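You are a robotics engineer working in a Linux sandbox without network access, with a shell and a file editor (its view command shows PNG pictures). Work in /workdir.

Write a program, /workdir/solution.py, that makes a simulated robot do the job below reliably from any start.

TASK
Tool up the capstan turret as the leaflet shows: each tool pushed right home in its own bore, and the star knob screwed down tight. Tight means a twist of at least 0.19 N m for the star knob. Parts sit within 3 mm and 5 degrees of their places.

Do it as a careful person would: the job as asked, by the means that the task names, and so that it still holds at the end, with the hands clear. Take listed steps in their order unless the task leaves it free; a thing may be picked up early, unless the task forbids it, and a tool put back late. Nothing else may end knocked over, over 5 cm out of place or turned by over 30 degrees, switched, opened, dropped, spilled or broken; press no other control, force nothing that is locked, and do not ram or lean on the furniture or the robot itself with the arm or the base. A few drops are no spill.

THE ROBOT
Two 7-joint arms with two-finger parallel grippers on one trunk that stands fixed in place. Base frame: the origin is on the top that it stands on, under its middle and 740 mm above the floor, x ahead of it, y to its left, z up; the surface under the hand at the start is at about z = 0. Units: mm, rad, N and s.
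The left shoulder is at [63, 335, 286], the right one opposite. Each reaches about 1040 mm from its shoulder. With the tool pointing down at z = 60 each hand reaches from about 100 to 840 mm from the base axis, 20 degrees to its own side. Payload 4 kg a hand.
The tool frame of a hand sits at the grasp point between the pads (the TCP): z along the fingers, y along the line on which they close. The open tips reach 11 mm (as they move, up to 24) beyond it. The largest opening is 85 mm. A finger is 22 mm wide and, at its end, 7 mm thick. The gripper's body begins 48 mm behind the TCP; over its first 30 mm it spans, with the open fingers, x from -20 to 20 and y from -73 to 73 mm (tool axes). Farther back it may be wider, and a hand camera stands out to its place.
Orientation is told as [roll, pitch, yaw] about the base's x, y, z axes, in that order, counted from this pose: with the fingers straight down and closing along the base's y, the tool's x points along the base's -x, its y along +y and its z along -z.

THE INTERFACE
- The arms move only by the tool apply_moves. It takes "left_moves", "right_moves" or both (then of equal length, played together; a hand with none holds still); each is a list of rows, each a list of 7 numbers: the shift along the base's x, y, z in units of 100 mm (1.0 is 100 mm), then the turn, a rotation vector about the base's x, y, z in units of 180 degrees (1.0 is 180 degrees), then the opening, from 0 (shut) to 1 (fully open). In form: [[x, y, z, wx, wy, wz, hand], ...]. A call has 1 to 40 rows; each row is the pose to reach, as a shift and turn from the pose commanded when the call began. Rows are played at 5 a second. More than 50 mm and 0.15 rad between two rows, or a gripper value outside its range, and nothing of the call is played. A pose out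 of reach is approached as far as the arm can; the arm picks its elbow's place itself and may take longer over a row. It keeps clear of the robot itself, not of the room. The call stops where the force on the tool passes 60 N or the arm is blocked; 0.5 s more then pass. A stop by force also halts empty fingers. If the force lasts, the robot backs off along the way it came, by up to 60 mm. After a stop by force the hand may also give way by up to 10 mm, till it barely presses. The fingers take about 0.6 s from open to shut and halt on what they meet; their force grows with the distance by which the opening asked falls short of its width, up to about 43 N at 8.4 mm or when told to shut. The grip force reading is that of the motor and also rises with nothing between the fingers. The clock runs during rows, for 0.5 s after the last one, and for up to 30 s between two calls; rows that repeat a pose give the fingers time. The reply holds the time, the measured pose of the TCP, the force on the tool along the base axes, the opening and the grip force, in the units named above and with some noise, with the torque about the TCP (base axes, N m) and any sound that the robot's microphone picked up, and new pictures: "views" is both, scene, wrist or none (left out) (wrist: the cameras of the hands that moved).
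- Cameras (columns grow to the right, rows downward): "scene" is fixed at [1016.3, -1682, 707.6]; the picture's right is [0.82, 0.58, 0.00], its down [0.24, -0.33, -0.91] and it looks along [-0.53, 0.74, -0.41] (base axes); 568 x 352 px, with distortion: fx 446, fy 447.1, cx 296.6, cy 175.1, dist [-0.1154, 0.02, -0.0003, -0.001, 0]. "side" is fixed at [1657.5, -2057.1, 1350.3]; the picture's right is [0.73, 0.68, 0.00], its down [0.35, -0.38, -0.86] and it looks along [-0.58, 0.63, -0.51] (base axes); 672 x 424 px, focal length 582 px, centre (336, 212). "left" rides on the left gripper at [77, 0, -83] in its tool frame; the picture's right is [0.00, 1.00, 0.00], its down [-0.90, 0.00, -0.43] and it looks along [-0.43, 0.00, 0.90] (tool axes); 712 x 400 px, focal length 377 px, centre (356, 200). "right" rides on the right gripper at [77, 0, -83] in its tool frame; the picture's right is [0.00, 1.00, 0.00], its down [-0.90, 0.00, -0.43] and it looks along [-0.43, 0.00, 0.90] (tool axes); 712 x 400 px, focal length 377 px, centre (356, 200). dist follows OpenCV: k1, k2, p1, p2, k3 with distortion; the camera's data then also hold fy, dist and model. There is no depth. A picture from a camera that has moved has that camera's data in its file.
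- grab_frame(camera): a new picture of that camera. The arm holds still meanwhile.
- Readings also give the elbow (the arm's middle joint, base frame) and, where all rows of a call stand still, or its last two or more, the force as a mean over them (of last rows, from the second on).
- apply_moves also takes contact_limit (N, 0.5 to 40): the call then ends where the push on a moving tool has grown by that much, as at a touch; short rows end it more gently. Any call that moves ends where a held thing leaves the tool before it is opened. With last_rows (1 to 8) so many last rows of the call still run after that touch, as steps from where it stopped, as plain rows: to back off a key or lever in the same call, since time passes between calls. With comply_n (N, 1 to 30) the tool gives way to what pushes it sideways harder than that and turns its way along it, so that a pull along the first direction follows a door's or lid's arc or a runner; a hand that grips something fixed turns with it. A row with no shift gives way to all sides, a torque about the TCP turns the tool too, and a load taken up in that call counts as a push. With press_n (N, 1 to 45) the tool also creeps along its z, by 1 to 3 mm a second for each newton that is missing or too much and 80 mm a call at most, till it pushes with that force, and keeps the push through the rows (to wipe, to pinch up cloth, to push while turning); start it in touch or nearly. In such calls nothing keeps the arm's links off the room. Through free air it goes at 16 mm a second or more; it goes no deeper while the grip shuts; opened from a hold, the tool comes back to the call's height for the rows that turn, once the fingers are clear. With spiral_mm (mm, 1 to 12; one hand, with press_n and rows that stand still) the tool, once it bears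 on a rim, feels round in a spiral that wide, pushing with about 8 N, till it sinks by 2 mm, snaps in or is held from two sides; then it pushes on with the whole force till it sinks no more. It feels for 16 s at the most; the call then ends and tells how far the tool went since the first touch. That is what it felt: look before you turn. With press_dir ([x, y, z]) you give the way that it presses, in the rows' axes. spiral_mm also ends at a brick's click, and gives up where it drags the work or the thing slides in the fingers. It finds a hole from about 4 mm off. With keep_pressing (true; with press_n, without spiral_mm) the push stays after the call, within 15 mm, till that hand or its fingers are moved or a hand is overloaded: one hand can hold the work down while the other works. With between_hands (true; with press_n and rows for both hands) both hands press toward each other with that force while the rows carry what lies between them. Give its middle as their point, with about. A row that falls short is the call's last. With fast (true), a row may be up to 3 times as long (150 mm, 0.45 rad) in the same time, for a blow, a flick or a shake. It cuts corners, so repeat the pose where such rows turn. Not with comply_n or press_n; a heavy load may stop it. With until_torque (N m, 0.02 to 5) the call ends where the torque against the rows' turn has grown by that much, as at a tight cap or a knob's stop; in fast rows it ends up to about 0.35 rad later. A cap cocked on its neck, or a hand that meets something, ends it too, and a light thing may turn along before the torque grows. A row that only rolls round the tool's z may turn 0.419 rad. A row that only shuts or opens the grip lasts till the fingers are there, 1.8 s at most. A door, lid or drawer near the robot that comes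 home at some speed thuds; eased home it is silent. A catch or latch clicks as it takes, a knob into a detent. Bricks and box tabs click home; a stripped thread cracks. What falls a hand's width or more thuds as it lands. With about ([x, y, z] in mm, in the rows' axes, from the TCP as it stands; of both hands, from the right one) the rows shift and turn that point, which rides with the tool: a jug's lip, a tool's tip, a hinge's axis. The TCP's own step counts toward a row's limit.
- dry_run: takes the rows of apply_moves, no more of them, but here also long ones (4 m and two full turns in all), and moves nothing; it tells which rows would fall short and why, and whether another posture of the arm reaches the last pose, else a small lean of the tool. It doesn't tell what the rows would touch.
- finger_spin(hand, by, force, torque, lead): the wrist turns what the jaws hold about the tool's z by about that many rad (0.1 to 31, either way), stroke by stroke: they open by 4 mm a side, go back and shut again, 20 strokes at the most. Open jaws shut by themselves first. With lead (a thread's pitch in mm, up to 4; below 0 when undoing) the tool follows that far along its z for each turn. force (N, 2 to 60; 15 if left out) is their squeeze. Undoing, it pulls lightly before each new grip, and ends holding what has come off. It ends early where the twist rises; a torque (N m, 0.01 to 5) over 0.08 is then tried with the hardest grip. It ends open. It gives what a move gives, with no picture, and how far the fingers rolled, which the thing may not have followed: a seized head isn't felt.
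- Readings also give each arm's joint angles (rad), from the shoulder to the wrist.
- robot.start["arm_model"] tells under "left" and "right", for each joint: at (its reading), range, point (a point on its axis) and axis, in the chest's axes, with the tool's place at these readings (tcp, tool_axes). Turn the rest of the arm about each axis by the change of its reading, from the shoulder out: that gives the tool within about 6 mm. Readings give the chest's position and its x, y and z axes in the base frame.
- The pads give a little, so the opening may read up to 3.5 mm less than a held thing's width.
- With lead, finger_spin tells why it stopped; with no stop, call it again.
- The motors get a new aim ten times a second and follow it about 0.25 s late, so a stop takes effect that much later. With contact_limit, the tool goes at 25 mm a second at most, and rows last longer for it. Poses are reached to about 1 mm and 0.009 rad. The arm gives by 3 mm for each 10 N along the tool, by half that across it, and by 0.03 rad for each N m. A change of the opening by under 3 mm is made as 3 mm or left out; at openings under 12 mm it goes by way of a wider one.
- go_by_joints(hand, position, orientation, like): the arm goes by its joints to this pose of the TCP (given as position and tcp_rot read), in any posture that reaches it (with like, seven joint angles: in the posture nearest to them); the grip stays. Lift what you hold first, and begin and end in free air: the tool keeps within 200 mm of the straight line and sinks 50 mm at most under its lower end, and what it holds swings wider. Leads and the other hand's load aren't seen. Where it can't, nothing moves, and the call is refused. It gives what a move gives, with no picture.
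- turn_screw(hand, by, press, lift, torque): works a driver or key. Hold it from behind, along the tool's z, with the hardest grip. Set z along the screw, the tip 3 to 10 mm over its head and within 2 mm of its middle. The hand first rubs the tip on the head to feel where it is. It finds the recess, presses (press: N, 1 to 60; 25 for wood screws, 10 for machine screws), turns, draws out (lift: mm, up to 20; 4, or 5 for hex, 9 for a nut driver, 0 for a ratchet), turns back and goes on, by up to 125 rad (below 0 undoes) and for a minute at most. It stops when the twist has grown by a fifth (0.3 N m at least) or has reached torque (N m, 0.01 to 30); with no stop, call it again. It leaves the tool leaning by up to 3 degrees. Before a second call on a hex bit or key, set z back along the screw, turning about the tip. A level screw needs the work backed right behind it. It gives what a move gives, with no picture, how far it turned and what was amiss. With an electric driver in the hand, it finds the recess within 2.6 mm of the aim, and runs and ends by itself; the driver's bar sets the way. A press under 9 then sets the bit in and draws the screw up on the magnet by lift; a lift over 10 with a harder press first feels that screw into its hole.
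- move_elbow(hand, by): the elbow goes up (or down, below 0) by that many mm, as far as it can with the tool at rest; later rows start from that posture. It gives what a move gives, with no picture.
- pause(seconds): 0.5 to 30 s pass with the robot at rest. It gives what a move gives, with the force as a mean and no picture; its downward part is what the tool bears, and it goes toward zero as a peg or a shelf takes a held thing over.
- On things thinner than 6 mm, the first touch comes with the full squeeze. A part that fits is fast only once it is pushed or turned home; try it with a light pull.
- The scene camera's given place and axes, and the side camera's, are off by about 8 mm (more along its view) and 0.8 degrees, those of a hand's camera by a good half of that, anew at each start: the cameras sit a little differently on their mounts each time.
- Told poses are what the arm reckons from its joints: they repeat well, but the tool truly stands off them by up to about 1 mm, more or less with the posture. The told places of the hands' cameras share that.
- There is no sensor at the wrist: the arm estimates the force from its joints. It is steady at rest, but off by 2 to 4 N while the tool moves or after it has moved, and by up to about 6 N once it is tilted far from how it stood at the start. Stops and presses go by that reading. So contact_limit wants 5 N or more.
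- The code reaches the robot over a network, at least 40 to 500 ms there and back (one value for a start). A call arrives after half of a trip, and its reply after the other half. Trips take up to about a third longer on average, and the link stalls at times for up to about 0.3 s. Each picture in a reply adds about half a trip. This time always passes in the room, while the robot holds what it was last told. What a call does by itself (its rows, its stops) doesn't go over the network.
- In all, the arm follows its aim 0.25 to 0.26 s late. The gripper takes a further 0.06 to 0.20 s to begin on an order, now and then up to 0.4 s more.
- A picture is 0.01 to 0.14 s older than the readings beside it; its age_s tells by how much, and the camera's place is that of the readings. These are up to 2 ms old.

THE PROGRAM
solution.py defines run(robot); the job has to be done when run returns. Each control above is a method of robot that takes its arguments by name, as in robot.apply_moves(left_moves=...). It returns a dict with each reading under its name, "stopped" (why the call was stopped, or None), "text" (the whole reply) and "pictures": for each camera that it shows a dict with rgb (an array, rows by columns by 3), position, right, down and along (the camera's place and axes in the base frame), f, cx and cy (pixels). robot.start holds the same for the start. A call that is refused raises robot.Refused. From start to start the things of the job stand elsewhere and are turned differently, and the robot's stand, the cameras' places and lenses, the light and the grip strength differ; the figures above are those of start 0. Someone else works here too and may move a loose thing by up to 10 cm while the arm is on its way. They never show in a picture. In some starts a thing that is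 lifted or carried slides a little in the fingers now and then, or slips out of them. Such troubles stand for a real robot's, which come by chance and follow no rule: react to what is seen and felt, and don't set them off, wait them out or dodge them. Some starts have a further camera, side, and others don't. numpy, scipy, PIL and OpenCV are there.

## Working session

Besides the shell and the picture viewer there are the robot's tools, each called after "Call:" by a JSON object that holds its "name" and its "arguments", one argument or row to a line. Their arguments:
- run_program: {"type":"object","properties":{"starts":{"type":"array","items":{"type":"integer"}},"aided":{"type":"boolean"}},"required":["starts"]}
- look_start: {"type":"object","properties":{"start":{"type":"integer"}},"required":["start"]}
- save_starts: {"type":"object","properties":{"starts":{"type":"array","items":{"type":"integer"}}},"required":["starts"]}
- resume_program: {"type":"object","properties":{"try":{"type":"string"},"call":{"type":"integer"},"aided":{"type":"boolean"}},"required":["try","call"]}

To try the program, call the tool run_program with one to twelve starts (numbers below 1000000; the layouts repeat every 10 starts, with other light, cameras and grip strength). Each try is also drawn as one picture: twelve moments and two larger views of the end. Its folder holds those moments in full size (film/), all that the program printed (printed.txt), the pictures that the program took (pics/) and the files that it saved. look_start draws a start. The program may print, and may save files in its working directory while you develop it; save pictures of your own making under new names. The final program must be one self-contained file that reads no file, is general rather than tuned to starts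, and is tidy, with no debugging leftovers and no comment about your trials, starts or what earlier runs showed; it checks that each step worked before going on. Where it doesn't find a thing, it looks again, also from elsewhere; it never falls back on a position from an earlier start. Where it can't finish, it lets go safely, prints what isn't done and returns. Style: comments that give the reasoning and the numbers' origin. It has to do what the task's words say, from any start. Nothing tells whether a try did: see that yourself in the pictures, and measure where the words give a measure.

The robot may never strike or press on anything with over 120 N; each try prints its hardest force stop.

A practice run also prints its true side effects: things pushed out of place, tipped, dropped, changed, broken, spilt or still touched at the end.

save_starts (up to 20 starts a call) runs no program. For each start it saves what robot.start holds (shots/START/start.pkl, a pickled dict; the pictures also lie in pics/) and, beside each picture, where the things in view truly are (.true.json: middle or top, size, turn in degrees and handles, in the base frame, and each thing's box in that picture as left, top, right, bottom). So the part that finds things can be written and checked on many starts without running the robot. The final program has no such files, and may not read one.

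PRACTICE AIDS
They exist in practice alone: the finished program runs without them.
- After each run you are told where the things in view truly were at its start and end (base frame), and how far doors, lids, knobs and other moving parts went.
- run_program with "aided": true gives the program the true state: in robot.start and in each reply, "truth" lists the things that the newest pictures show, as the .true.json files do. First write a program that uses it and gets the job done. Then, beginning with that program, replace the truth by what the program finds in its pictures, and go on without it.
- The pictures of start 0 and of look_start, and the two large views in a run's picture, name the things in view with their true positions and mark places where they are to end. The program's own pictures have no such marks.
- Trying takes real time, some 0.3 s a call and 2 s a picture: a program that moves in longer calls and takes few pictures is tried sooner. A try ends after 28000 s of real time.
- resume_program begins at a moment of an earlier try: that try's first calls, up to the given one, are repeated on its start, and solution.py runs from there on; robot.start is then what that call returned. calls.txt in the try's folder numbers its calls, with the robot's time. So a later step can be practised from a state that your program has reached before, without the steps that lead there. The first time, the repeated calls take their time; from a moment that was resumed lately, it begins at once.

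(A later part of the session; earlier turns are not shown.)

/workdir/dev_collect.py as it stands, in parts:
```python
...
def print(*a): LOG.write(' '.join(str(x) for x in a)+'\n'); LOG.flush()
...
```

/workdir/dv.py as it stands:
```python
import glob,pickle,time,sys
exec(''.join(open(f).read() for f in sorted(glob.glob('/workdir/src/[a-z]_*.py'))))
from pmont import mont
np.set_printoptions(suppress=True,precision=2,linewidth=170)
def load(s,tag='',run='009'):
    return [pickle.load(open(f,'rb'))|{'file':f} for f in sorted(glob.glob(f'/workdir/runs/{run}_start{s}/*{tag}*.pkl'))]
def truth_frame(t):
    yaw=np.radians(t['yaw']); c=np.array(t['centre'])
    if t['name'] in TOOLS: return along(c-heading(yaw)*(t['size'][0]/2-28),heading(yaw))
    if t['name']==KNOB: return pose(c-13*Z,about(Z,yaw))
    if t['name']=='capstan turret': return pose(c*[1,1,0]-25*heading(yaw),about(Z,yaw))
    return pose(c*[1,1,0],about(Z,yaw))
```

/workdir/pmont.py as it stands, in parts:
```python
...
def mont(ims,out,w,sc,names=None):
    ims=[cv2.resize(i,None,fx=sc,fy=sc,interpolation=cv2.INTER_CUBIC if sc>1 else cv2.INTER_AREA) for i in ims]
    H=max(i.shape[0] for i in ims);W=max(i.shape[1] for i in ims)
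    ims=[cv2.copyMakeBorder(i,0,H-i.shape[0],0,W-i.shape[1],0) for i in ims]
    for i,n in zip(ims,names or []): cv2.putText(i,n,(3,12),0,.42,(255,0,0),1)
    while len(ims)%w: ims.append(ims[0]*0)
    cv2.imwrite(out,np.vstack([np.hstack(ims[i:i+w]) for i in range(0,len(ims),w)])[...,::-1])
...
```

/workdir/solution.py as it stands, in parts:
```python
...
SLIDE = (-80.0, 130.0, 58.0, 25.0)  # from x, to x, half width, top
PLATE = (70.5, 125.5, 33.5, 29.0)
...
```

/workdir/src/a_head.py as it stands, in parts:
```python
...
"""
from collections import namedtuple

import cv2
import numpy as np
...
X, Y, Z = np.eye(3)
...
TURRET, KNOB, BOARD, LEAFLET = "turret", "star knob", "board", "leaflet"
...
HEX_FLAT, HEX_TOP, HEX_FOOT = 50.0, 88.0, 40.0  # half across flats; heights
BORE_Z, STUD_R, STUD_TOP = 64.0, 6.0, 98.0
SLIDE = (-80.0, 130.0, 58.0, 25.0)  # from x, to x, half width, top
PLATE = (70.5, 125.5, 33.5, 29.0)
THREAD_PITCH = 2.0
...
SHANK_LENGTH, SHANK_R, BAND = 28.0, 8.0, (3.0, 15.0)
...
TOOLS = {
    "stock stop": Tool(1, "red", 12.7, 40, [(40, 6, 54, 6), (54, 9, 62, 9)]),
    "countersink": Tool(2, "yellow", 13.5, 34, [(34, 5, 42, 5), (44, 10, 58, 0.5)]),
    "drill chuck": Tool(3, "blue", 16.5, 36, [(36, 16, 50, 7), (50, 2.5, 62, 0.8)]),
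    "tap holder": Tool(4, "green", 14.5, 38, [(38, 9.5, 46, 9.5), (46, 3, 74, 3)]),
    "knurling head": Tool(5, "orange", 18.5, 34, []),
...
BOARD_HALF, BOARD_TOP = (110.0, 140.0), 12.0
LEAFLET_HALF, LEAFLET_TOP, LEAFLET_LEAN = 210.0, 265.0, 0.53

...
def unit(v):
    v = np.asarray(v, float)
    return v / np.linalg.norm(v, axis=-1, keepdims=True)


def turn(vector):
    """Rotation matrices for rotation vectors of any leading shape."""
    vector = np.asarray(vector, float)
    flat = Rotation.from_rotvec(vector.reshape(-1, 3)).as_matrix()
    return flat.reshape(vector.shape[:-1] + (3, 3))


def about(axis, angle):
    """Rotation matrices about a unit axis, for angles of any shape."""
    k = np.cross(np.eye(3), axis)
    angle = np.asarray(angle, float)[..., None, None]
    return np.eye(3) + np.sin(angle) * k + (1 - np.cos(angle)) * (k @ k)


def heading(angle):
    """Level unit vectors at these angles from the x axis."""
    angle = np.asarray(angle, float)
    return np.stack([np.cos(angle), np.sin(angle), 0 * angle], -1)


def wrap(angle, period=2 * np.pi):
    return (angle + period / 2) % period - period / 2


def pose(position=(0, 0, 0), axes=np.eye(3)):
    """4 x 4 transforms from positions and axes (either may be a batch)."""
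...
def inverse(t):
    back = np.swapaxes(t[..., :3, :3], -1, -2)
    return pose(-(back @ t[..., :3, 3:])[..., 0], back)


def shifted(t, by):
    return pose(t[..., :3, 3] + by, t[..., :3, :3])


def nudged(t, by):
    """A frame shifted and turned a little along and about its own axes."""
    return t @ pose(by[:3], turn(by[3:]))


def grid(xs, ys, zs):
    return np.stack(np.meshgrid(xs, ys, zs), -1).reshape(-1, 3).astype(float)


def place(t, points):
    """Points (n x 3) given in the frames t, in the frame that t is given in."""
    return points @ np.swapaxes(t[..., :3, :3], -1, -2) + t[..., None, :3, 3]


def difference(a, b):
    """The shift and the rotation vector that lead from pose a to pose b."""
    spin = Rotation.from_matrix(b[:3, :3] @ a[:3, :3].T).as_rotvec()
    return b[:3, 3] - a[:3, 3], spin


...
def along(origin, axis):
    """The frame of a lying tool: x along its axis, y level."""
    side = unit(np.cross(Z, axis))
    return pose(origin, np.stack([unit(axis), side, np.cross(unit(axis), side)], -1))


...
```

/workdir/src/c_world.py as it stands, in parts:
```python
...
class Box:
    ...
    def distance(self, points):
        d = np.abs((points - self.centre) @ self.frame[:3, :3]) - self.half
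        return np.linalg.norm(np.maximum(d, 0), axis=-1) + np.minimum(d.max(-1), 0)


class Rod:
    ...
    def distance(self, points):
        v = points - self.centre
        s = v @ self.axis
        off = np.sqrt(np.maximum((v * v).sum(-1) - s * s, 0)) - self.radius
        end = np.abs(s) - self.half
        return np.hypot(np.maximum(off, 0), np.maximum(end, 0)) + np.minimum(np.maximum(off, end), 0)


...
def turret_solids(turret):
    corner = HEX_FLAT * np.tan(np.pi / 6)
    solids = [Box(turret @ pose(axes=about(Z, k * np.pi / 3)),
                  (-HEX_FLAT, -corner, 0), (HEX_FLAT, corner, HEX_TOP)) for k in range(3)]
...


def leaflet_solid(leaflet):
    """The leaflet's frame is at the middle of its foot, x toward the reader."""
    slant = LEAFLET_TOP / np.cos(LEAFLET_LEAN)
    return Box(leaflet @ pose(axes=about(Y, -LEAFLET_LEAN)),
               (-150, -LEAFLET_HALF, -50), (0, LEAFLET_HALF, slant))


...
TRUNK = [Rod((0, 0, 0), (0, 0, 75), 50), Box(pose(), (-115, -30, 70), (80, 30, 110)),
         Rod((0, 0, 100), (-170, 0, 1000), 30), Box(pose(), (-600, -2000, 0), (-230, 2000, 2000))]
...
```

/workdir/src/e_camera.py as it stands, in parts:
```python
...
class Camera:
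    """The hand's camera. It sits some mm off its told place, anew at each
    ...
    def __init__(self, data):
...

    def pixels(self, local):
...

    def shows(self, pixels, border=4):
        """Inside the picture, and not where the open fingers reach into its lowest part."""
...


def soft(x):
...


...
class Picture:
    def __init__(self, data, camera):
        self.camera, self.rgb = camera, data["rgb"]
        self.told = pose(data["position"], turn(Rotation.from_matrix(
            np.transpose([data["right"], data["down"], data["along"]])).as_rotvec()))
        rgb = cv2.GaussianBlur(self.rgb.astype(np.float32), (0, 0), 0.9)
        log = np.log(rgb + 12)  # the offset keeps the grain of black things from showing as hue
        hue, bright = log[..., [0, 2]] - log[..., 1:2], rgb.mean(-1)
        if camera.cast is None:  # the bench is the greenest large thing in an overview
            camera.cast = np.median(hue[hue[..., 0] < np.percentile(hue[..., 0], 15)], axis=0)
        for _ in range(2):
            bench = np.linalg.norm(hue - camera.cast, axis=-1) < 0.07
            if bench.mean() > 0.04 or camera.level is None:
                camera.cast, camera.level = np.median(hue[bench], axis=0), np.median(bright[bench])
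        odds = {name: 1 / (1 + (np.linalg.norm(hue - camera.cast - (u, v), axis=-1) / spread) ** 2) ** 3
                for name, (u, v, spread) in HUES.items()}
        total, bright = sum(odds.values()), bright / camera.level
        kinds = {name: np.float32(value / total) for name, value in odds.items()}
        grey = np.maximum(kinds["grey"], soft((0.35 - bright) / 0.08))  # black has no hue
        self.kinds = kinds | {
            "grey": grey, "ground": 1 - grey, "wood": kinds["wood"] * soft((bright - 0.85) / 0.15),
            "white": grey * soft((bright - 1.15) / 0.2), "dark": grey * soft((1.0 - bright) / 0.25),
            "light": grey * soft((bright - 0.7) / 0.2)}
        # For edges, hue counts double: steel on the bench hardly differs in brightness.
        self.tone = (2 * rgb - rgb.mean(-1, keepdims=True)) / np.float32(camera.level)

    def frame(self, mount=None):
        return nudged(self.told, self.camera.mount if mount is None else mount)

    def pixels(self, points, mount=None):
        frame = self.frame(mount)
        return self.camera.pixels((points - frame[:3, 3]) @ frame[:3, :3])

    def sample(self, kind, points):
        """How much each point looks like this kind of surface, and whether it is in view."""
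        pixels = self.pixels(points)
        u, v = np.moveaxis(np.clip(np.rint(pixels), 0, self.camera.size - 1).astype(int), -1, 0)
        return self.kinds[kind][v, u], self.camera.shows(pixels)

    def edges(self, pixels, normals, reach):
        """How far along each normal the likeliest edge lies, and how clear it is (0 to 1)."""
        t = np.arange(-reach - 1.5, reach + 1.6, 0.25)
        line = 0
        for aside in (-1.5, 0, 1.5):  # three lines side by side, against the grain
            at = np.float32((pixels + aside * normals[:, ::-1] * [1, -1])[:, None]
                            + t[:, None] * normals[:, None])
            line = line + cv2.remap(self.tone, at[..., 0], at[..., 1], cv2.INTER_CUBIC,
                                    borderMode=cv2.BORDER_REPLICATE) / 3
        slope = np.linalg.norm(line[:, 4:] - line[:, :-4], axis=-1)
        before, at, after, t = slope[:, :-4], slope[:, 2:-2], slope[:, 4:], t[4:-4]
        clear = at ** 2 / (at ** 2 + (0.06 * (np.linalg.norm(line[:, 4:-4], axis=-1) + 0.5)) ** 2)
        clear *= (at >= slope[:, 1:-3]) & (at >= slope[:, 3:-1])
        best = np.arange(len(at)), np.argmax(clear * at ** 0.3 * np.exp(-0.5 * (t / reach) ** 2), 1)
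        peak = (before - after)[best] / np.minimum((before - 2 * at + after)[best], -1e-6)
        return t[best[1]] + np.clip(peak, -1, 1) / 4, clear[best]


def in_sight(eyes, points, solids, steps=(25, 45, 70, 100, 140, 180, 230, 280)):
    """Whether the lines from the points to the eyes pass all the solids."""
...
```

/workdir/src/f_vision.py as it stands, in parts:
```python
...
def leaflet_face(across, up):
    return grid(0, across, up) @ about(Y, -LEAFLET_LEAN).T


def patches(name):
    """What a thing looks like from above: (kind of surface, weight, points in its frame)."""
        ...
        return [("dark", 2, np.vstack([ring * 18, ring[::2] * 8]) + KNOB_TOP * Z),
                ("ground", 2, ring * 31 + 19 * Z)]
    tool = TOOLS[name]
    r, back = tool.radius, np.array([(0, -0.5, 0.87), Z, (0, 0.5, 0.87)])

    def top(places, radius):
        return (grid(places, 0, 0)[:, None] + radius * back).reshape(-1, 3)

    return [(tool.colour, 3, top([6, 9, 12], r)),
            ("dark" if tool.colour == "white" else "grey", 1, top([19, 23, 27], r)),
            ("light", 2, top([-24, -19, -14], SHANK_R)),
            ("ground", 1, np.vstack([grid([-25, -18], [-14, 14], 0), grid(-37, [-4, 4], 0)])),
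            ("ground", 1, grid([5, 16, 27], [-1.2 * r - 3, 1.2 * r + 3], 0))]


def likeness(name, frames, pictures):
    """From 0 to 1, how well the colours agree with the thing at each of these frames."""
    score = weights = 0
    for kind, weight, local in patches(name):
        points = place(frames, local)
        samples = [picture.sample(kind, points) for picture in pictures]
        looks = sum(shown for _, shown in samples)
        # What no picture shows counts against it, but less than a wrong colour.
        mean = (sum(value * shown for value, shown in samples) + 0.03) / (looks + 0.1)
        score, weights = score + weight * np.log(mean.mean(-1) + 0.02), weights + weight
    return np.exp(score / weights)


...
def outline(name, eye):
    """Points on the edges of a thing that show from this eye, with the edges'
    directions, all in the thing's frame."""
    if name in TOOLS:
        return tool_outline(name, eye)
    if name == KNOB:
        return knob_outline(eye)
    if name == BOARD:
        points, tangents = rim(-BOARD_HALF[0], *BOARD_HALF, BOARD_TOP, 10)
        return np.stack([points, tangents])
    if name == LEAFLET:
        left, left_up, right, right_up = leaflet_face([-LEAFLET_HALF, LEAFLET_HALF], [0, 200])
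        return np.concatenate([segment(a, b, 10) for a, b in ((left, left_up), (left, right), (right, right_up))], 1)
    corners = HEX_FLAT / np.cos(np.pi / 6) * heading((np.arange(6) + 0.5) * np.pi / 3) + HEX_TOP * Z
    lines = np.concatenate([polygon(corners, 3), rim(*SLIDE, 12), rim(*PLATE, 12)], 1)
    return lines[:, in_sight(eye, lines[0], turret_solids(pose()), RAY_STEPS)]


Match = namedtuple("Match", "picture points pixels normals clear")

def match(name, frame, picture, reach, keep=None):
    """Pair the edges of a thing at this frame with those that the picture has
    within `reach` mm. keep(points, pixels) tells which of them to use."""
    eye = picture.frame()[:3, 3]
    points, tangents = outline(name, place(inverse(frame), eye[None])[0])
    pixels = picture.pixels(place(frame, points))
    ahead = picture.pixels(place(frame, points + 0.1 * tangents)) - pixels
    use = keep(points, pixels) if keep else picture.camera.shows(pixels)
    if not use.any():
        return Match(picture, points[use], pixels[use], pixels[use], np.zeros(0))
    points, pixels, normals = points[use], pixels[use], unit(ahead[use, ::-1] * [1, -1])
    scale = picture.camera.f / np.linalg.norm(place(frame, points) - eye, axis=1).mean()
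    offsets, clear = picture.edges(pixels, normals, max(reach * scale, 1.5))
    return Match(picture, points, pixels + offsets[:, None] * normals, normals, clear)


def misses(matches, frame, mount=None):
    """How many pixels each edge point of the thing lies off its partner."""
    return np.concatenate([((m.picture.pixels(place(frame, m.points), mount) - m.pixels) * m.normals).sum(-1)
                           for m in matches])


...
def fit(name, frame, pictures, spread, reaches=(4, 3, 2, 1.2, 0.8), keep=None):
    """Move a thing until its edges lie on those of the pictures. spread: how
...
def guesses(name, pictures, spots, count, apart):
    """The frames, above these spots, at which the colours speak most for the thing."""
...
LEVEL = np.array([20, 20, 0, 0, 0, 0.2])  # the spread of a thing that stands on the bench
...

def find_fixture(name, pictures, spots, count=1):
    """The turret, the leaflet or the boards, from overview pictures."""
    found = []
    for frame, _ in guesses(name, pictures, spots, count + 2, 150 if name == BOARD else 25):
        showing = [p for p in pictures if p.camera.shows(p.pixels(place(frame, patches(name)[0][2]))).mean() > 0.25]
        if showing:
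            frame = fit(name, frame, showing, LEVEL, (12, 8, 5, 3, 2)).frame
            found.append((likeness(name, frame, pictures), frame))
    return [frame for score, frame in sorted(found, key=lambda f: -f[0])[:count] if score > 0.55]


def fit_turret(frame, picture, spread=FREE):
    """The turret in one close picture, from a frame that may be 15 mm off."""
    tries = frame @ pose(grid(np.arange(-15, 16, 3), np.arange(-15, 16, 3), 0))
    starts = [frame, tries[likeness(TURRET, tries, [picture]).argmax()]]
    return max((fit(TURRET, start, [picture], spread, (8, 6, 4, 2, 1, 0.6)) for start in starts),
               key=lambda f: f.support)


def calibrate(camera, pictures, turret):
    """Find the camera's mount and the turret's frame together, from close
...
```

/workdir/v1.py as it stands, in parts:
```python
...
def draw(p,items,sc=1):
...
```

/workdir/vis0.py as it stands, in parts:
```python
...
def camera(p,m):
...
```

View /workdir/tmp/m.png

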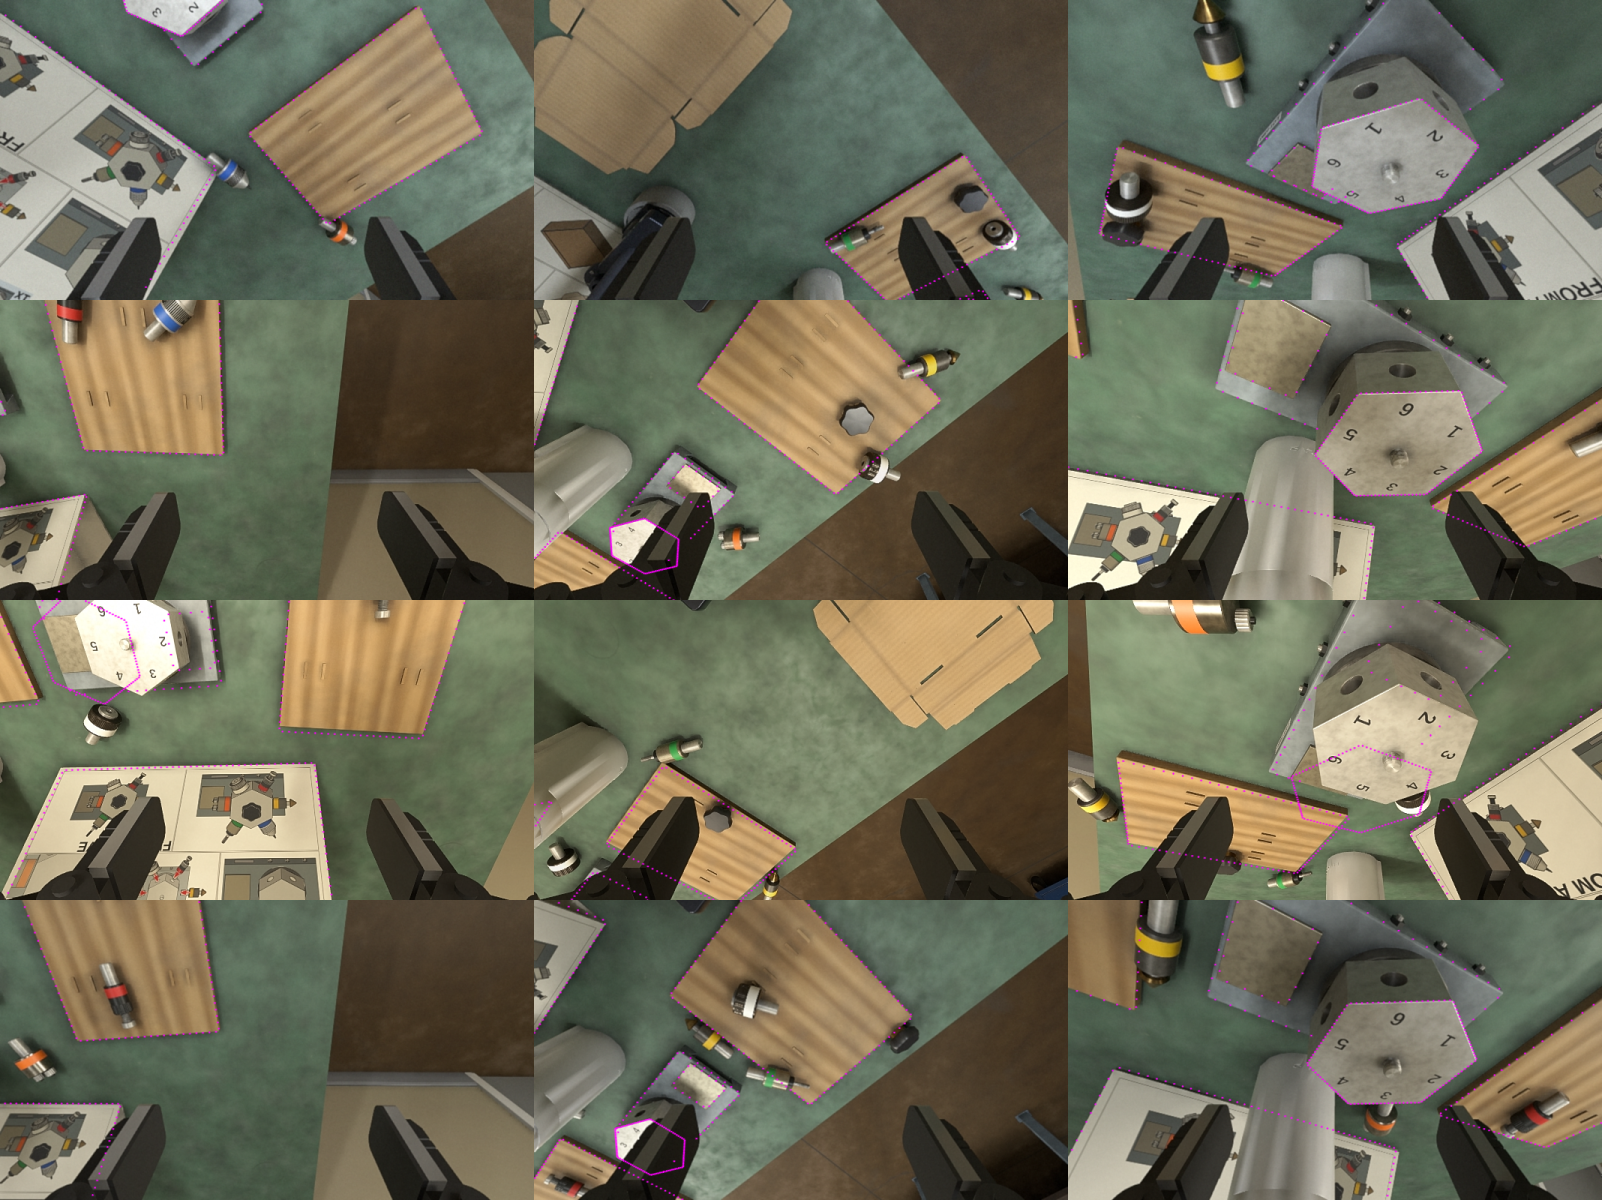

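```bash
cd /workdir && cat > v3.py <<'E'
exec(open('v1.py').read().split("if __name__")[0])
from scipy.optimize import least_squares
S=[]
for s in range(10,20):
    D=load(s); cam=Camera(D[0]); P=[Picture(d,cam) for d in D]; C=[p for p,d in zip(P,D) if 'capstan' in d['file']]
    T={t['name']:t for d in D for t in d['truth']}; tur,sup=calibrate(cam,C,truth_frame(T['capstan turret']))
    # also the other close views that show the hex
    fs=[fit(TURRET,tur,[p],FREE,(3,2,1,.6)) for p in P]
    ms=[f.matches[0] for f in fs if f.support>0.6 and (f.matches[0].points[:,2]>80).sum()>70]
    S.append((tur,cam.mount.copy(),ms)); print(s,len(ms),end='; ')
def warp(P,g):
    P=P.copy(); h=P[:,2]>80; sl=np.abs(P[:,2]-SLIDE[3])<.1; pl=np.abs(P[:,2]-PLATE[3])<.1; Q=P.copy()
    Q[h,:2]*=1+g[0]/50; Q[h,2]+=g[1]
    for m,(x0,x1,hf,z),k in ((sl,SLIDE,2),(pl,PLATE,6)):
        Q[m&(np.abs(P[:,0]-x0)<.01),0]+=g[k]; Q[m&(np.abs(P[:,0]-x1)<.01),0]+=g[k+1]; e=m&(np.abs(np.abs(P[:,1])-hf)<.01); Q[e,1]+=np.sign(P[e,1])*g[k+2]; Q[m,2]+=g[k+3]
    return Q
def res(x,split=False):
    g=x[:10]*np.r_[1,FIXZ,np.ones(8)]; r=[]
    for i,(tur,m0,ms) in enumerate(S):
        y=x[10+9*i:19+9*i]; fr=nudged(tur,np.r_[y[:2],0,0,0,y[2]/100]); mo=m0+y[3:]*[1,1,1,.005,.005,.005]
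        for m in ms: r.append(misses([m._replace(points=warp(m.points,g))],fr,mo)*m.clear)
    return r if split else np.concatenate(r)
for FIXZ in (0,1):
    o=least_squares(res,np.zeros(10+9*len(S)),loss='cauchy',f_scale=.7,max_nfev=12); print('\n',o.x[:10],np.median(np.abs(o.fun)),np.median(np.abs(res(0*o.x)))); print(o.x[10:].reshape(-1,9)[:,3:6].T)
F=pickle.load(open('tmp/fix.pkl','rb'))
for s in (10,11,12,14,16,17,19):
    D=load(s); cam=Camera(D[0]); cam.mount=F[s]['mount']; P=[Picture(d,cam) for d in D]; L=F[s]['leaflet'][0]
    P=[p for p in P if p.camera.shows(p.pixels(place(L,outline(LEAFLET,0)[0]))).sum()>15]
    f=fit(LEAFLET,L,P,[20,20,10,0,.2,.2],(12,8,5,3,2,1)); print(len(P),*difference(pose(),inverse(L)@f.frame),f.support)
E
python v3.py
```

```text
10 7; 11 7; 12 8; 13 7; 14 7; 15 7; 16 7; 17 7; 18 6; 19 5; 
 [-0.29  4.26  0.38 -0.84 -0.54  0.43 -0.01  0.39 -0.    0.92] 0.19534200588043377 0.3230553319823196
[[-0.09 -0.16  0.03  0.36  0.32 -0.36  0.36  0.06  0.1   0.02]
 [ 0.31  0.23  0.03 -0.44 -0.04  0.65  0.39  0.14  0.53  0.46]
 [ 0.76  0.46  0.76  0.54  0.76  0.77  0.69  0.5   0.85  0.79]]

 [-0.29 -0.06  0.38 -0.84 -0.55  0.38 -0.01  0.39 -0.01  0.87] 0.19660299390620883 0.3230553319823196
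[[-0.09 -0.16  0.03  0.34  0.32 -0.36  0.36  0.05  0.09  0.01]
 [ 0.28  0.19 -0.02 -0.49 -0.08  0.61  0.35  0.12  0.48  0.41]
 [ 0.82  0.51  0.81  0.61  0.81  0.82  0.74  0.55  0.91  0.86]]
7 [ 2.92 -2.78  5.82] [ 0.   -0.06  0.01] 0.5845286921911117
4 [2.37 0.46 5.84] [0.   0.01 0.01] 0.4919239733948442
5 [1.87 1.45 4.93] [ 0.    0.03 -0.  ] 0.24847515146320004
7 [2.31 1.14 4.74] [0.   0.02 0.  ] 0.35030825444158853
4 [3.18 1.46 6.04] [0.   0.02 0.01] 0.6685408933816733
3 [-1.83 -2.35  6.18] [ 0.    0.01 -0.03] 0.7551789347007689
7 [ 3.3  -2.38  6.59] [-0.   -0.03 -0.  ] 0.314882525558046
```

```bash
cd /workdir && python - <<'E'
import re
def sub(f,a,b):
    s=open(f).read(); assert a in s,(f,a); open(f,'w').write(s.replace(a,b))
sub('src/a_head.py',"SLIDE = (-80.0, 130.0, 58.0, 25.0)","SLIDE = (-79.6, 129.2, 57.5, 25.4)")
sub('src/a_head.py',"PLATE = (70.5, 125.5, 33.5, 29.0)","PLATE = (70.5, 125.9, 33.5, 29.9)")
sub('src/a_head.py',"BORE_Z, STUD_R","CHAMFER = 0.3  # the edge that shows lies this far inside a face\nBORE_Z, STUD_R")
sub('src/f_vision.py',"corners = HEX_FLAT / np.cos","corners = (HEX_FLAT - CHAMFER) / np.cos")
sub('src/f_vision.py',"about(Y, -LEAFLET_LEAN).T","about(Y, -LEAFLET_LEAN).T + LEAFLET_FOOT * Z")
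sub('src/a_head.py',"LEAFLET_HALF, LEAFLET_TOP, LEAFLET_LEAN = 210.0, 265.0, 0.53","LEAFLET_HALF, LEAFLET_FOOT, LEAFLET_TOP, LEAFLET_LEAN = 210.0, 5.5, 265.0, 0.53")
sub('src/c_world.py',"leaflet @ pose(axes=about(Y, -LEAFLET_LEAN))","leaflet @ pose(LEAFLET_FOOT * Z, about(Y, -LEAFLET_LEAN))")
sub('src/e_camera.py',"def __init__(self, data, camera):","def __init__(self, data, camera, screens):")
sub('src/e_camera.py',"""/ np.float32(camera.level)
""","""/ np.float32(camera.level)
        self.open = np.ones(camera.size[::-1] // 8 + 1, bool)
        self.screen(screens)

    def screen(self, solids):
        \"\"\"Leave out, in blocks of 8 pixels, where these tall things hide the bench.\"\"\"
        v, u = np.indices(self.open.shape) * 8 + 3.5
        rays = np.dstack([(np.dstack([u, v]) - self.camera.centre) / self.camera.f, u * 0 + 1])
        frame = self.frame()
        rays = rays @ frame[:3, :3].T
        ground = frame[:3, 3] + rays * frame[2, 3] / np.maximum(-rays[..., 2:], 0.1)
        self.open &= in_sight(frame[:3, 3], ground, solids, np.arange(10, 500, 30))

    def shows(self, pixels):
        u, v = np.moveaxis(np.clip(pixels, 0, self.camera.size - 1).astype(int), -1, 0)
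        return self.camera.shows(pixels) & self.open[v // 8, u // 8]
""")
sub('src/e_camera.py',"return self.kinds[kind][v, u], self.camera.shows(pixels)","return self.kinds[kind][v, u], self.shows(pixels)")
sub('src/f_vision.py',"else picture.camera.shows(pixels)","else picture.shows(pixels)")
s=open('src/f_vision.py').read()
a=s.index('def find_fixture'); b=s.index('def fit_turret')
s=s[:a]+'''def find_fixture(name, pictures, spots, count=1):
    """The turret, the leaflet or the boards, from overview pictures."""
    found = []
    for frame, _ in guesses(name, pictures, spots, count + 3, 150 if name == BOARD else 25):
        shares = [p.shows(p.pixels(place(frame, patches(name)[0][2]))).mean() for p in pictures]
        showing = [p for p, share in zip(pictures, shares) if share >= 0.5 * max(shares)]
        frame = fit(name, frame, showing, LEVEL, (12, 8, 5, 3, 2)).frame
        score = likeness(name, frame, pictures)
        if name == TURRET:  # all grey, it has the same colours either way round
            score *= max(fit_turret(frame, picture).support for picture in showing) / 0.8
        found.append((score, frame))
    return [frame for score, frame in sorted(found, key=lambda f: -f[0])[:count] if score > 0.55]


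'''+s[b:]
s+='''def resting(name, spots, boards):
    """The frames' origins of a part that lies above these spots, on the bench or on a board."""
    floor = np.zeros(len(spots))
    for board in boards:
        floor[(np.abs(place(inverse(board), spots)[:, :2]) < BOARD_HALF).all(1)] = BOARD_TOP
    return spots * [1, 1, 0] + np.outer(floor + (TOOLS[name].radius if name in TOOLS else 0), Z)


def lying_spread(name):
    """How far a guess at a loose part may be off. A tool may lean on a board's edge."""
    return np.array([10, 10, 4, 0.08, 0.08, 0.5] if name == KNOB else [10, 10, 3, 0, 0.08, 0.2])


def find_part(name, picture, spots, boards):
    """A loose part in one picture, above one of the spots: (score from 0 to 1, frame)."""
    spots, best = resting(name, spots, boards), (0, None)
    for frame, _ in guesses(name, [picture], spots[picture.shows(picture.pixels(spots))], 4, 12):
        spins = np.radians([0, 20, 40]) if name == KNOB else [0]
        for spin in spins:
            found = fit(name, frame @ pose(axes=about(Z, spin)), [picture], lying_spread(name))
            score = found.support * likeness(name, found.frame, [picture])
            if score > best[0]:
                best = score, found.frame
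    return best


'''
open('src/f_vision.py','w').write(s)
E
cat >> dv.py <<'E'
SCREENS=[Rod((60,-330,0),(60,-330,336),48),Rod((60,335,0),(60,335,336),48),*TRUNK[:3]]
def terr(name,fr,t):
    tt=truth_frame(t)
    c=place(fr,np.array([[t['size'][0]/2-28,0,0]]) if name in TOOLS else 13*Z[None])[0]
    dy=wrap(np.arctan2(fr[1,0],fr[0,0])-np.radians(t['yaw']),2*np.pi if name in TOOLS else np.pi/3)
    return np.r_[c-t['centre'],np.degrees(dy),np.degrees(np.arcsin(fr[2,0]) if name in TOOLS else np.arccos(min(fr[2,2],1)))]
E
cat > v2.py <<'E'
exec(open('v1.py').read().split("if __name__")[0])
out={}
for s in range(10,20):
    D=load(s); cam=Camera(D[0]); P=[Picture(d,cam,SCREENS) for d in D]; S=[p for p,d in zip(P,D) if 'survey' in d['file']]; C=[p for p,d in zip(P,D) if 'capstan' in d['file']]
    T={(t['name'] if 'board' not in t['name'] else 'board%d'%t['centre'][1]):t for d in D for t in d['truth']}
    tur=find_fixture(TURRET,S,grid(np.arange(100,460,10),np.arange(-1100,150,10),0))
    tt=truth_frame(T['capstan turret']); tur,sup=calibrate(cam,C,tur[0]); print(s,'sup %.2f'%sup,np.r_[difference(tt,tur)[0][:2],np.degrees(difference(tt,tur)[1][2])],end=' ')
    B=find_fixture(BOARD,S,grid(np.arange(120,400,12),np.arange(-1100,150,12),0),2); print(len(B),end=' ')
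    L=find_fixture(LEAFLET,S,grid(np.arange(-100,120,10),np.arange(-1000,-200,12),0)); t=T.get('turret leaflet'); print([(f[:2,3].round(1).tolist(),round(np.degrees(np.arctan2(f[1,0],f[0,0]))),round(float(likeness(LEAFLET,f,S)),2)) for f in L],t and ((np.array(t['centre'])+96.5*heading(np.radians(t['yaw']-90)))[:2],t['yaw']-90))
    out[s]=dict(mount=cam.mount,turret=tur,boards=B,leaflet=L)
pickle.dump(out,open('tmp/fix.pkl','wb'))
E
python v2.py | sed 's/np.float64//g; s/array//g'
cat > v4.py <<'E'
exec(open('v1.py').read().split("if __name__")[0])
F=pickle.load(open('tmp/fix.pkl','rb'))
for s in range(10,20):
    D=load(s,'survey'); cam=Camera(D[0]); cam.mount=F[s]['mount']; S=[Picture(d,cam,SCREENS+[leaflet_solid(l) for l in F[s]['leaflet']]) for d in D]
    spots=grid(np.arange(0,520,4),np.arange(-1170,230,4),20); spots=spots[np.min([b.distance(spots) for b in turret_solids(F[s]['turret'])],0)>5]
    t0=time.time(); line=''
    for name in [*TOOLS,KNOB]:
        good=[];bad=[]
        for p,d in zip(S,D):
            sc,fr=find_part(name,p,spots,F[s]['boards'])
            if fr is None: continue
            t=[t for dd in [d]+D for t in dd['truth'] if t['name']==name][0]; e=terr(name,fr,t)
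            (good if np.linalg.norm(e[:2])<8 and (abs(e[3])<12 or name==KNOB) else bad).append(sc)
        line+='%s %.2f/%.2f  '%(name[:5],max(good,default=0),max(bad,default=0))
    print(s,line,'%.0fs'%(time.time()-t0))
E
python v4.py
```

```text
10 sup 0.78 [ 0.02 -0.31  0.2 ] 2 [([30.6, -654.1], 4, 0.75)] (([  30.26, -654.27]), 4.0)
11 sup 0.71 [-1.05 -0.86 -0.42] 2 [([25.3, -677.9], 13, 0.82)] (([  25.03, -678.29]), 13.0)
12 sup 0.81 [-0.36 -0.13 -0.3 ] 2 [([17.6, -667.7], -4, 0.85)] (([  15.13, -669.41]), -5.0)
13 sup 0.77 [0.56 0.37 0.57] 2 [([-43.3, -287.8], 10, 0.68)] (([ -43.97, -287.24]), 10.0)
14 sup 0.78 [ 1.07 -0.41  0.47] 2 [([24.5, -644.1], -6, 0.84)] (([  23.78, -643.76]), -7.0)
15 sup 0.76 [ 1.02 -0.12 -0.2 ] 2 [([50.9, -682.7], 1, 0.83)] (([  49.49, -684.32]), 1.0)
16 sup 0.76 [0.4  0.16 0.1 ] 2 [([7.6, -677.8], 5, 0.78)] (([   6.26, -678.27]), 4.0)
17 sup 0.73 [-0.28 -0.26 -0.44] 2 [([-6.2, -690.8], -8, 0.76)] (([  -7.44, -690.43]), -8.0)
18 sup 0.74 [-0.02 -0.27 -0.47] 2 [([7.2, -311.4], -23, 0.6)] (([ -51.74, -299.73]), -4.0)
19 sup 0.73 [-0.42 -0.57 -0.32] 2 [([-26.7, -341.9], 0, 0.77)] (([ -25.5, -350. ]), 0.0)
10 stock 0.54/0.00  count 0.63/0.00  drill 0.46/0.00  tap h 0.63/0.36  knurl 0.61/0.00  die h 0.67/0.20  star  0.00/0.25   3s
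11 stock 0.64/0.25  count 0.64/0.00  drill 0.57/0.00  tap h 0.54/0.45  knurl 0.45/0.29  die h 0.68/0.69  star  0.66/0.26   3s
12 stock 0.69/0.29  count 0.68/0.00  drill 0.65/0.29  tap h 0.57/0.00  knurl 0.39/0.00  die h 0.72/0.27  star  0.69/0.29   3s
13 stock 0.67/0.26  count 0.68/0.36  drill 0.66/0.32  tap h 0.48/0.00  knurl 0.52/0.18  die h 0.63/0.18  star  0.85/0.30   3s
14 stock 0.68/0.36  count 0.62/0.00  drill 0.64/0.00  tap h 0.64/0.10  knurl 0.60/0.34  die h 0.72/0.31  star  0.51/0.30   3s
15 stock 0.68/0.24  count 0.65/0.00  drill 0.62/0.34  tap h 0.70/0.00  knurl 0.00/0.18  die h 0.61/0.25  star  0.78/0.42   3s
16 stock 0.71/0.29  count 0.66/0.00  drill 0.59/0.46  tap h 0.48/0.11  knurl 0.55/0.24  die h 0.49/0.30  star  0.62/0.34   3s
17 stock 0.67/0.27  count 0.56/0.20  drill 0.59/0.00  tap h 0.31/0.29  knurl 0.55/0.12  die h 0.70/0.21  star  0.45/0.37   3s
18 stock 0.62/0.00  count 0.67/0.00  drill 0.67/0.00  tap h 0.58/0.00  knurl 0.29/0.27  die h 0.00/0.19  star  0.56/0.38   3s
19 stock 0.67/0.15  count 0.67/0.00  drill 0.63/0.00  tap h 0.60/0.00  knurl 0.57/0.08  die h 0.67/0.24  star  0.49/0.23   3s
```

```bash
cd /workdir && cat >> v1.py <<'E'
E
sed -i 's/^if __name__.*/def crop(im,uv,sc,h):\n    return cv2.getRectSubPix(im,(int(2*h*sc),int(2*h*sc)),(float(uv[0]*sc),float(uv[1]*sc)))\nif __name__=="__main__":/' v1.py
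cat > v5.py <<'E'
exec(open('v1.py').read().split("if __name__")[0])
F=pickle.load(open('tmp/fix.pkl','rb')); ims=[];names=[]
for s,name in ((10,KNOB),(11,'die holder'),(15,'knurling head'),(18,'die holder'),(17,'tap holder'),(18,'knurling head'),(12,'knurling head'),(17,KNOB),(13,'tap holder')):
    D=load(s,'survey'); cam=Camera(D[0]); cam.mount=F[s]['mount']; S=[Picture(d,cam,SCREENS+[leaflet_solid(l) for l in F[s]['leaflet']]) for d in D]
    spots=grid(np.arange(0,520,4),np.arange(-1170,230,4),20); spots=spots[np.min([b.distance(spots) for b in turret_solids(F[s]['turret'])],0)>5]
    for i,(p,d) in enumerate(zip(S,D)):
        t=[t for dd in [d]+D for t in dd['truth'] if t['name']==name][0]; uv=p.pixels(np.array(t['centre']))
        if not(0<uv[0]<712 and 0<uv[1]<400): continue
        sc,fr=find_part(name,p,spots,F[s]['boards'])
        ims.append(crop(draw(p,[(name,fr)] if fr is not None else [],2),uv,2,50)); names.append('%d/%d %.2f L%.2f %d %d,%d'%(s,i,sc,likeness(name,truth_frame(t),[p]),p.shows(uv),*uv))
mont(ims,'tmp/m.png',7,1.1,names)
E
python v5.py
```

```text
(no output)
```

View /workdir/tmp/m.png

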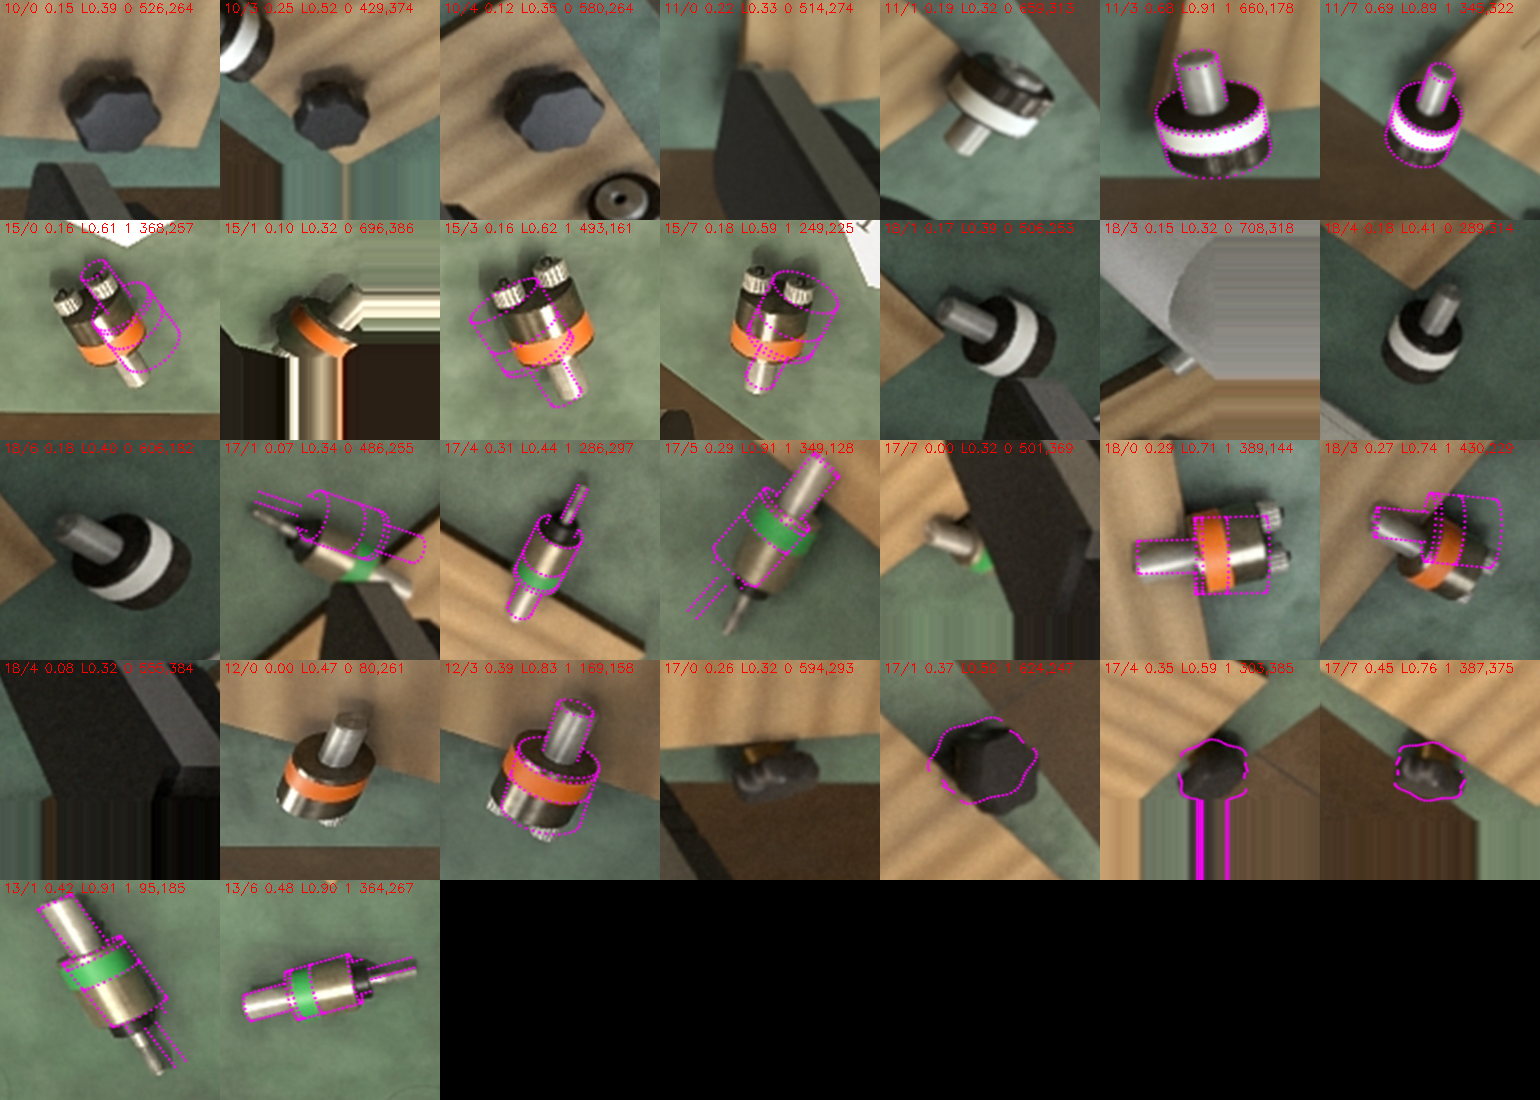

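```bash
cd /workdir && cat > ed.py <<'E'
def sub(f,a,b):
    s=open(f).read(); assert a in s,(f,a); open(f,'w').write(s.replace(a,b))
def cut(f,a,b,new):
    s=open(f).read(); i=s.index(a); j=s.index(b,i) if b else len(s); open(f,'w').write(s[:i]+new+s[j:])
E
python - <<'E'
from ed import *
sub('src/e_camera.py',"    def edges(self, pixels, normals, reach):",'''    @cached_property
    def edge_maps(self):
        """For 12 directions of the normal, how clear an edge lies near each pixel (0 to 1)."""
        across, down = (cv2.Sobel(self.tone, cv2.CV_32F, *order, scale=1 / 8) for order in ((1, 0), (0, 1)))
        xx, xy, yy = ((a * b).sum(-1) for a, b in ((across, across), (across, down), (down, down)))
        faint, maps = (0.06 * (np.linalg.norm(self.tone, axis=-1) + 0.5)) ** 2, []
        for c, s, _ in heading(np.arange(12) * np.pi / 12).astype(np.float32):
            square = np.maximum(c * c * xx + 2 * c * s * xy + s * s * yy, 0)
            square = np.maximum(4 * square - 3 * (xx + yy), 0)  # nothing beyond 30 degrees off
            maps.append(cv2.GaussianBlur(square / (square + faint), (0, 0), 1.0))
        return np.stack(maps)

    def edginess(self, pixels, normals):
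        u, v = np.moveaxis(np.clip(np.rint(pixels), 0, self.camera.size - 1).astype(int), -1, 0)
        direction = np.rint(np.arctan2(normals[:, 1], normals[:, 0]) * 12 / np.pi).astype(int) % 12
        return self.edge_maps[direction, v, u]

    def edges(self, pixels, normals, reach):''')
sub('src/a_head.py',"from collections import namedtuple\n","from collections import namedtuple\nfrom functools import cached_property\n")
sub('src/e_camera.py','"grey": grey, "ground": 1 - grey,','"grey": grey, "ground": np.minimum(kinds["bench"] + kinds["wood"], 1 - grey),')
sub('src/e_camera.py','"light": grey * soft((bright - 0.7) / 0.2)}','"light": grey * soft((bright - 0.7) / 0.2), "plain": kinds["grey"] + kinds["wood"]}')
cut('src/f_vision.py',"    return [(tool.colour, 3","\n\ndef likeness",'''    return [(tool.colour, 3, np.vstack([top([6, 9, 12], r), grid(9, [-0.8 * r, 0.8 * r], 0.6 * r)])),
            ("dark" if tool.colour == "white" else "plain", 1, top([19, 23, 27], r)),
            ("light", 2, top([-24, -19, -14], SHANK_R)),
            ("ground", 1, np.vstack([grid([-25, -18], [-14, 14], 0), grid(-37, [-4, 4], 0)])),
            ("ground", 1, grid([5, 12, 27], [-1.2 * r - 3, 1.2 * r + 3], 0))]
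''')
cut('src/f_vision.py','def match(','def misses','''def drawn(name, frame, picture, keep=None):
    """The edges of a thing as a picture should show them: points in the thing's
    frame, pixels and normals. keep(points, pixels) tells which of them to use."""
    points, tangents = outline(name, place(inverse(frame), picture.frame()[None, :3, 3])[0])
    pixels = picture.pixels(place(frame, points))
    ahead = picture.pixels(place(frame, points + 0.1 * tangents)) - pixels + 1e-9
    use = keep(points, pixels) if keep else picture.shows(pixels)
    return points[use], pixels[use], unit(ahead[use, ::-1] * [1, -1])


def snap(name, frames, shifts, pictures, count=1, keep=None):
    """Of these frames, each moved by all the shifts, those that lie best on the pictures' edges."""
    scores = np.zeros((len(frames), len(shifts)))
    for score, frame in zip(scores, frames):
        for picture in pictures:
            points, _, normals = (values[::2] for values in drawn(name, frame, picture, keep))
            pixels = picture.pixels(place(frame, points) + shifts[:, None])
            score += picture.edginess(pixels, normals).sum(-1) / max(len(points), 20)
    return [shifted(frames[i], shifts[scores[i].argmax()]) for i in np.argsort(-scores.max(1))[:count]]


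def match(name, frame, picture, reach, keep=None):
    """Pair the edges of a thing with those that the picture has within `reach` mm."""
    points, pixels, normals = drawn(name, frame, picture, keep)
    if not len(points):
        return Match(picture, points, pixels, normals, np.zeros(0))
    scale = picture.camera.f / np.linalg.norm(place(frame, points) - picture.frame()[:3, 3], axis=1).mean()
    offsets, clear = picture.edges(pixels, normals, max(reach * scale, 1.5))
    return Match(picture, points, pixels + offsets[:, None] * normals, normals, clear)


''')
cut('src/f_vision.py','def lying_spread',None,'''def attitudes(name, frame, closely):
    """Ways in which a loose part may lie about this frame. A tool may lean on a
    board's edge. The knob stands, leans on its star or lies on its back."""
    if name in TOOLS:
        pitches = np.radians([-14, -7, 0, 7, 14] if closely else [0])
        turns = about(Z, np.radians(np.arange(-12, 13, 3)))[:, None] @ about(Y, pitches)
        middle = pose(9 * X)
        return along(frame[:3, 3], frame[:3, 0] * [1, 1, 0]) @ middle @ pose(axes=turns.reshape(-1, 3, 3)) @ inverse(middle)
    tilts = turn(np.vstack([0 * X, 0.63 * heading(np.arange(12) * np.pi / 6)]))
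    turns = tilts[:, None] @ about(Z, np.radians(np.arange(0, 60, 12)))
    middle = pose(18.5 * Z)
    return pose((frame @ middle)[:3, 3], turns.reshape(-1, 3, 3)) @ inverse(middle)


def fit_part(name, frame, pictures, closely=False):
    """A loose part near this frame: (score from 0 to 1, frame). Only pictures
    from two sides tell its height and its lean closely."""
    steps = np.arange(-6, 6.1, 1.5)
    shifts = grid(steps, steps, np.arange(-4, 7, 2) if closely else 0)
    spread = np.array([5, 5, 5, 0.1, 0.1, 0.2] if name == KNOB else [5, 5, 4, 0, 0.1, 0.1])
    fits = [fit(name, start, pictures, spread, (2, 1.5, 1, 0.7))
            for start in snap(name, attitudes(name, frame, closely), shifts, pictures, 3)]
    return max(((f.support * likeness(name, f.frame, pictures), f.frame) for f in fits), key=lambda f: f[0])


def find_part(name, picture, spots, boards):
    """A loose part in one picture, above one of the spots: (score from 0 to 1, frame)."""
    spots = resting(name, spots, boards)
    rough = guesses(name, [picture], spots[picture.shows(picture.pixels(spots))], 3, 20)
    return max((fit_part(name, frame, [picture]) for frame, _ in rough), key=lambda f: f[0], default=(0, None))


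''')
E
python v4.py
```

```text
10 stock 0.54/0.00  count 0.65/0.06  drill 0.57/0.00  tap h 0.61/0.00  knurl 0.65/0.00  die h 0.69/0.18  star  0.00/0.37   4s
11 stock 0.63/0.25  count 0.64/0.00  drill 0.57/0.00  tap h 0.61/0.00  knurl 0.49/0.30  die h 0.68/0.69  star  0.61/0.32   4s
12 stock 0.69/0.26  count 0.69/0.00  drill 0.65/0.35  tap h 0.67/0.00  knurl 0.62/0.00  die h 0.72/0.28  star  0.70/0.43   4s
13 stock 0.66/0.23  count 0.68/0.00  drill 0.66/0.00  tap h 0.58/0.00  knurl 0.59/0.00  die h 0.65/0.21  star  0.78/0.35   5s
14 stock 0.68/0.36  count 0.61/0.00  drill 0.64/0.00  tap h 0.65/0.00  knurl 0.63/0.00  die h 0.72/0.26  star  0.52/0.46   5s
15 stock 0.69/0.23  count 0.67/0.37  drill 0.63/0.31  tap h 0.71/0.00  knurl 0.48/0.08  die h 0.63/0.24  star  0.78/0.51   5s
16 stock 0.71/0.23  count 0.66/0.35  drill 0.59/0.00  tap h 0.51/0.14  knurl 0.57/0.23  die h 0.53/0.14  star  0.62/0.44   5s
17 stock 0.68/0.24  count 0.59/0.14  drill 0.58/0.00  tap h 0.54/0.17  knurl 0.57/0.13  die h 0.70/0.18  star  0.48/0.47   5s
18 stock 0.59/0.00  count 0.68/0.00  drill 0.67/0.00  tap h 0.60/0.00  knurl 0.46/0.10  die h 0.00/0.22  star  0.64/0.38   5s
19 stock 0.66/0.15  count 0.68/0.13  drill 0.62/0.00  tap h 0.63/0.00  knurl 0.65/0.08  die h 0.67/0.22  star  0.69/0.35   5s
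```

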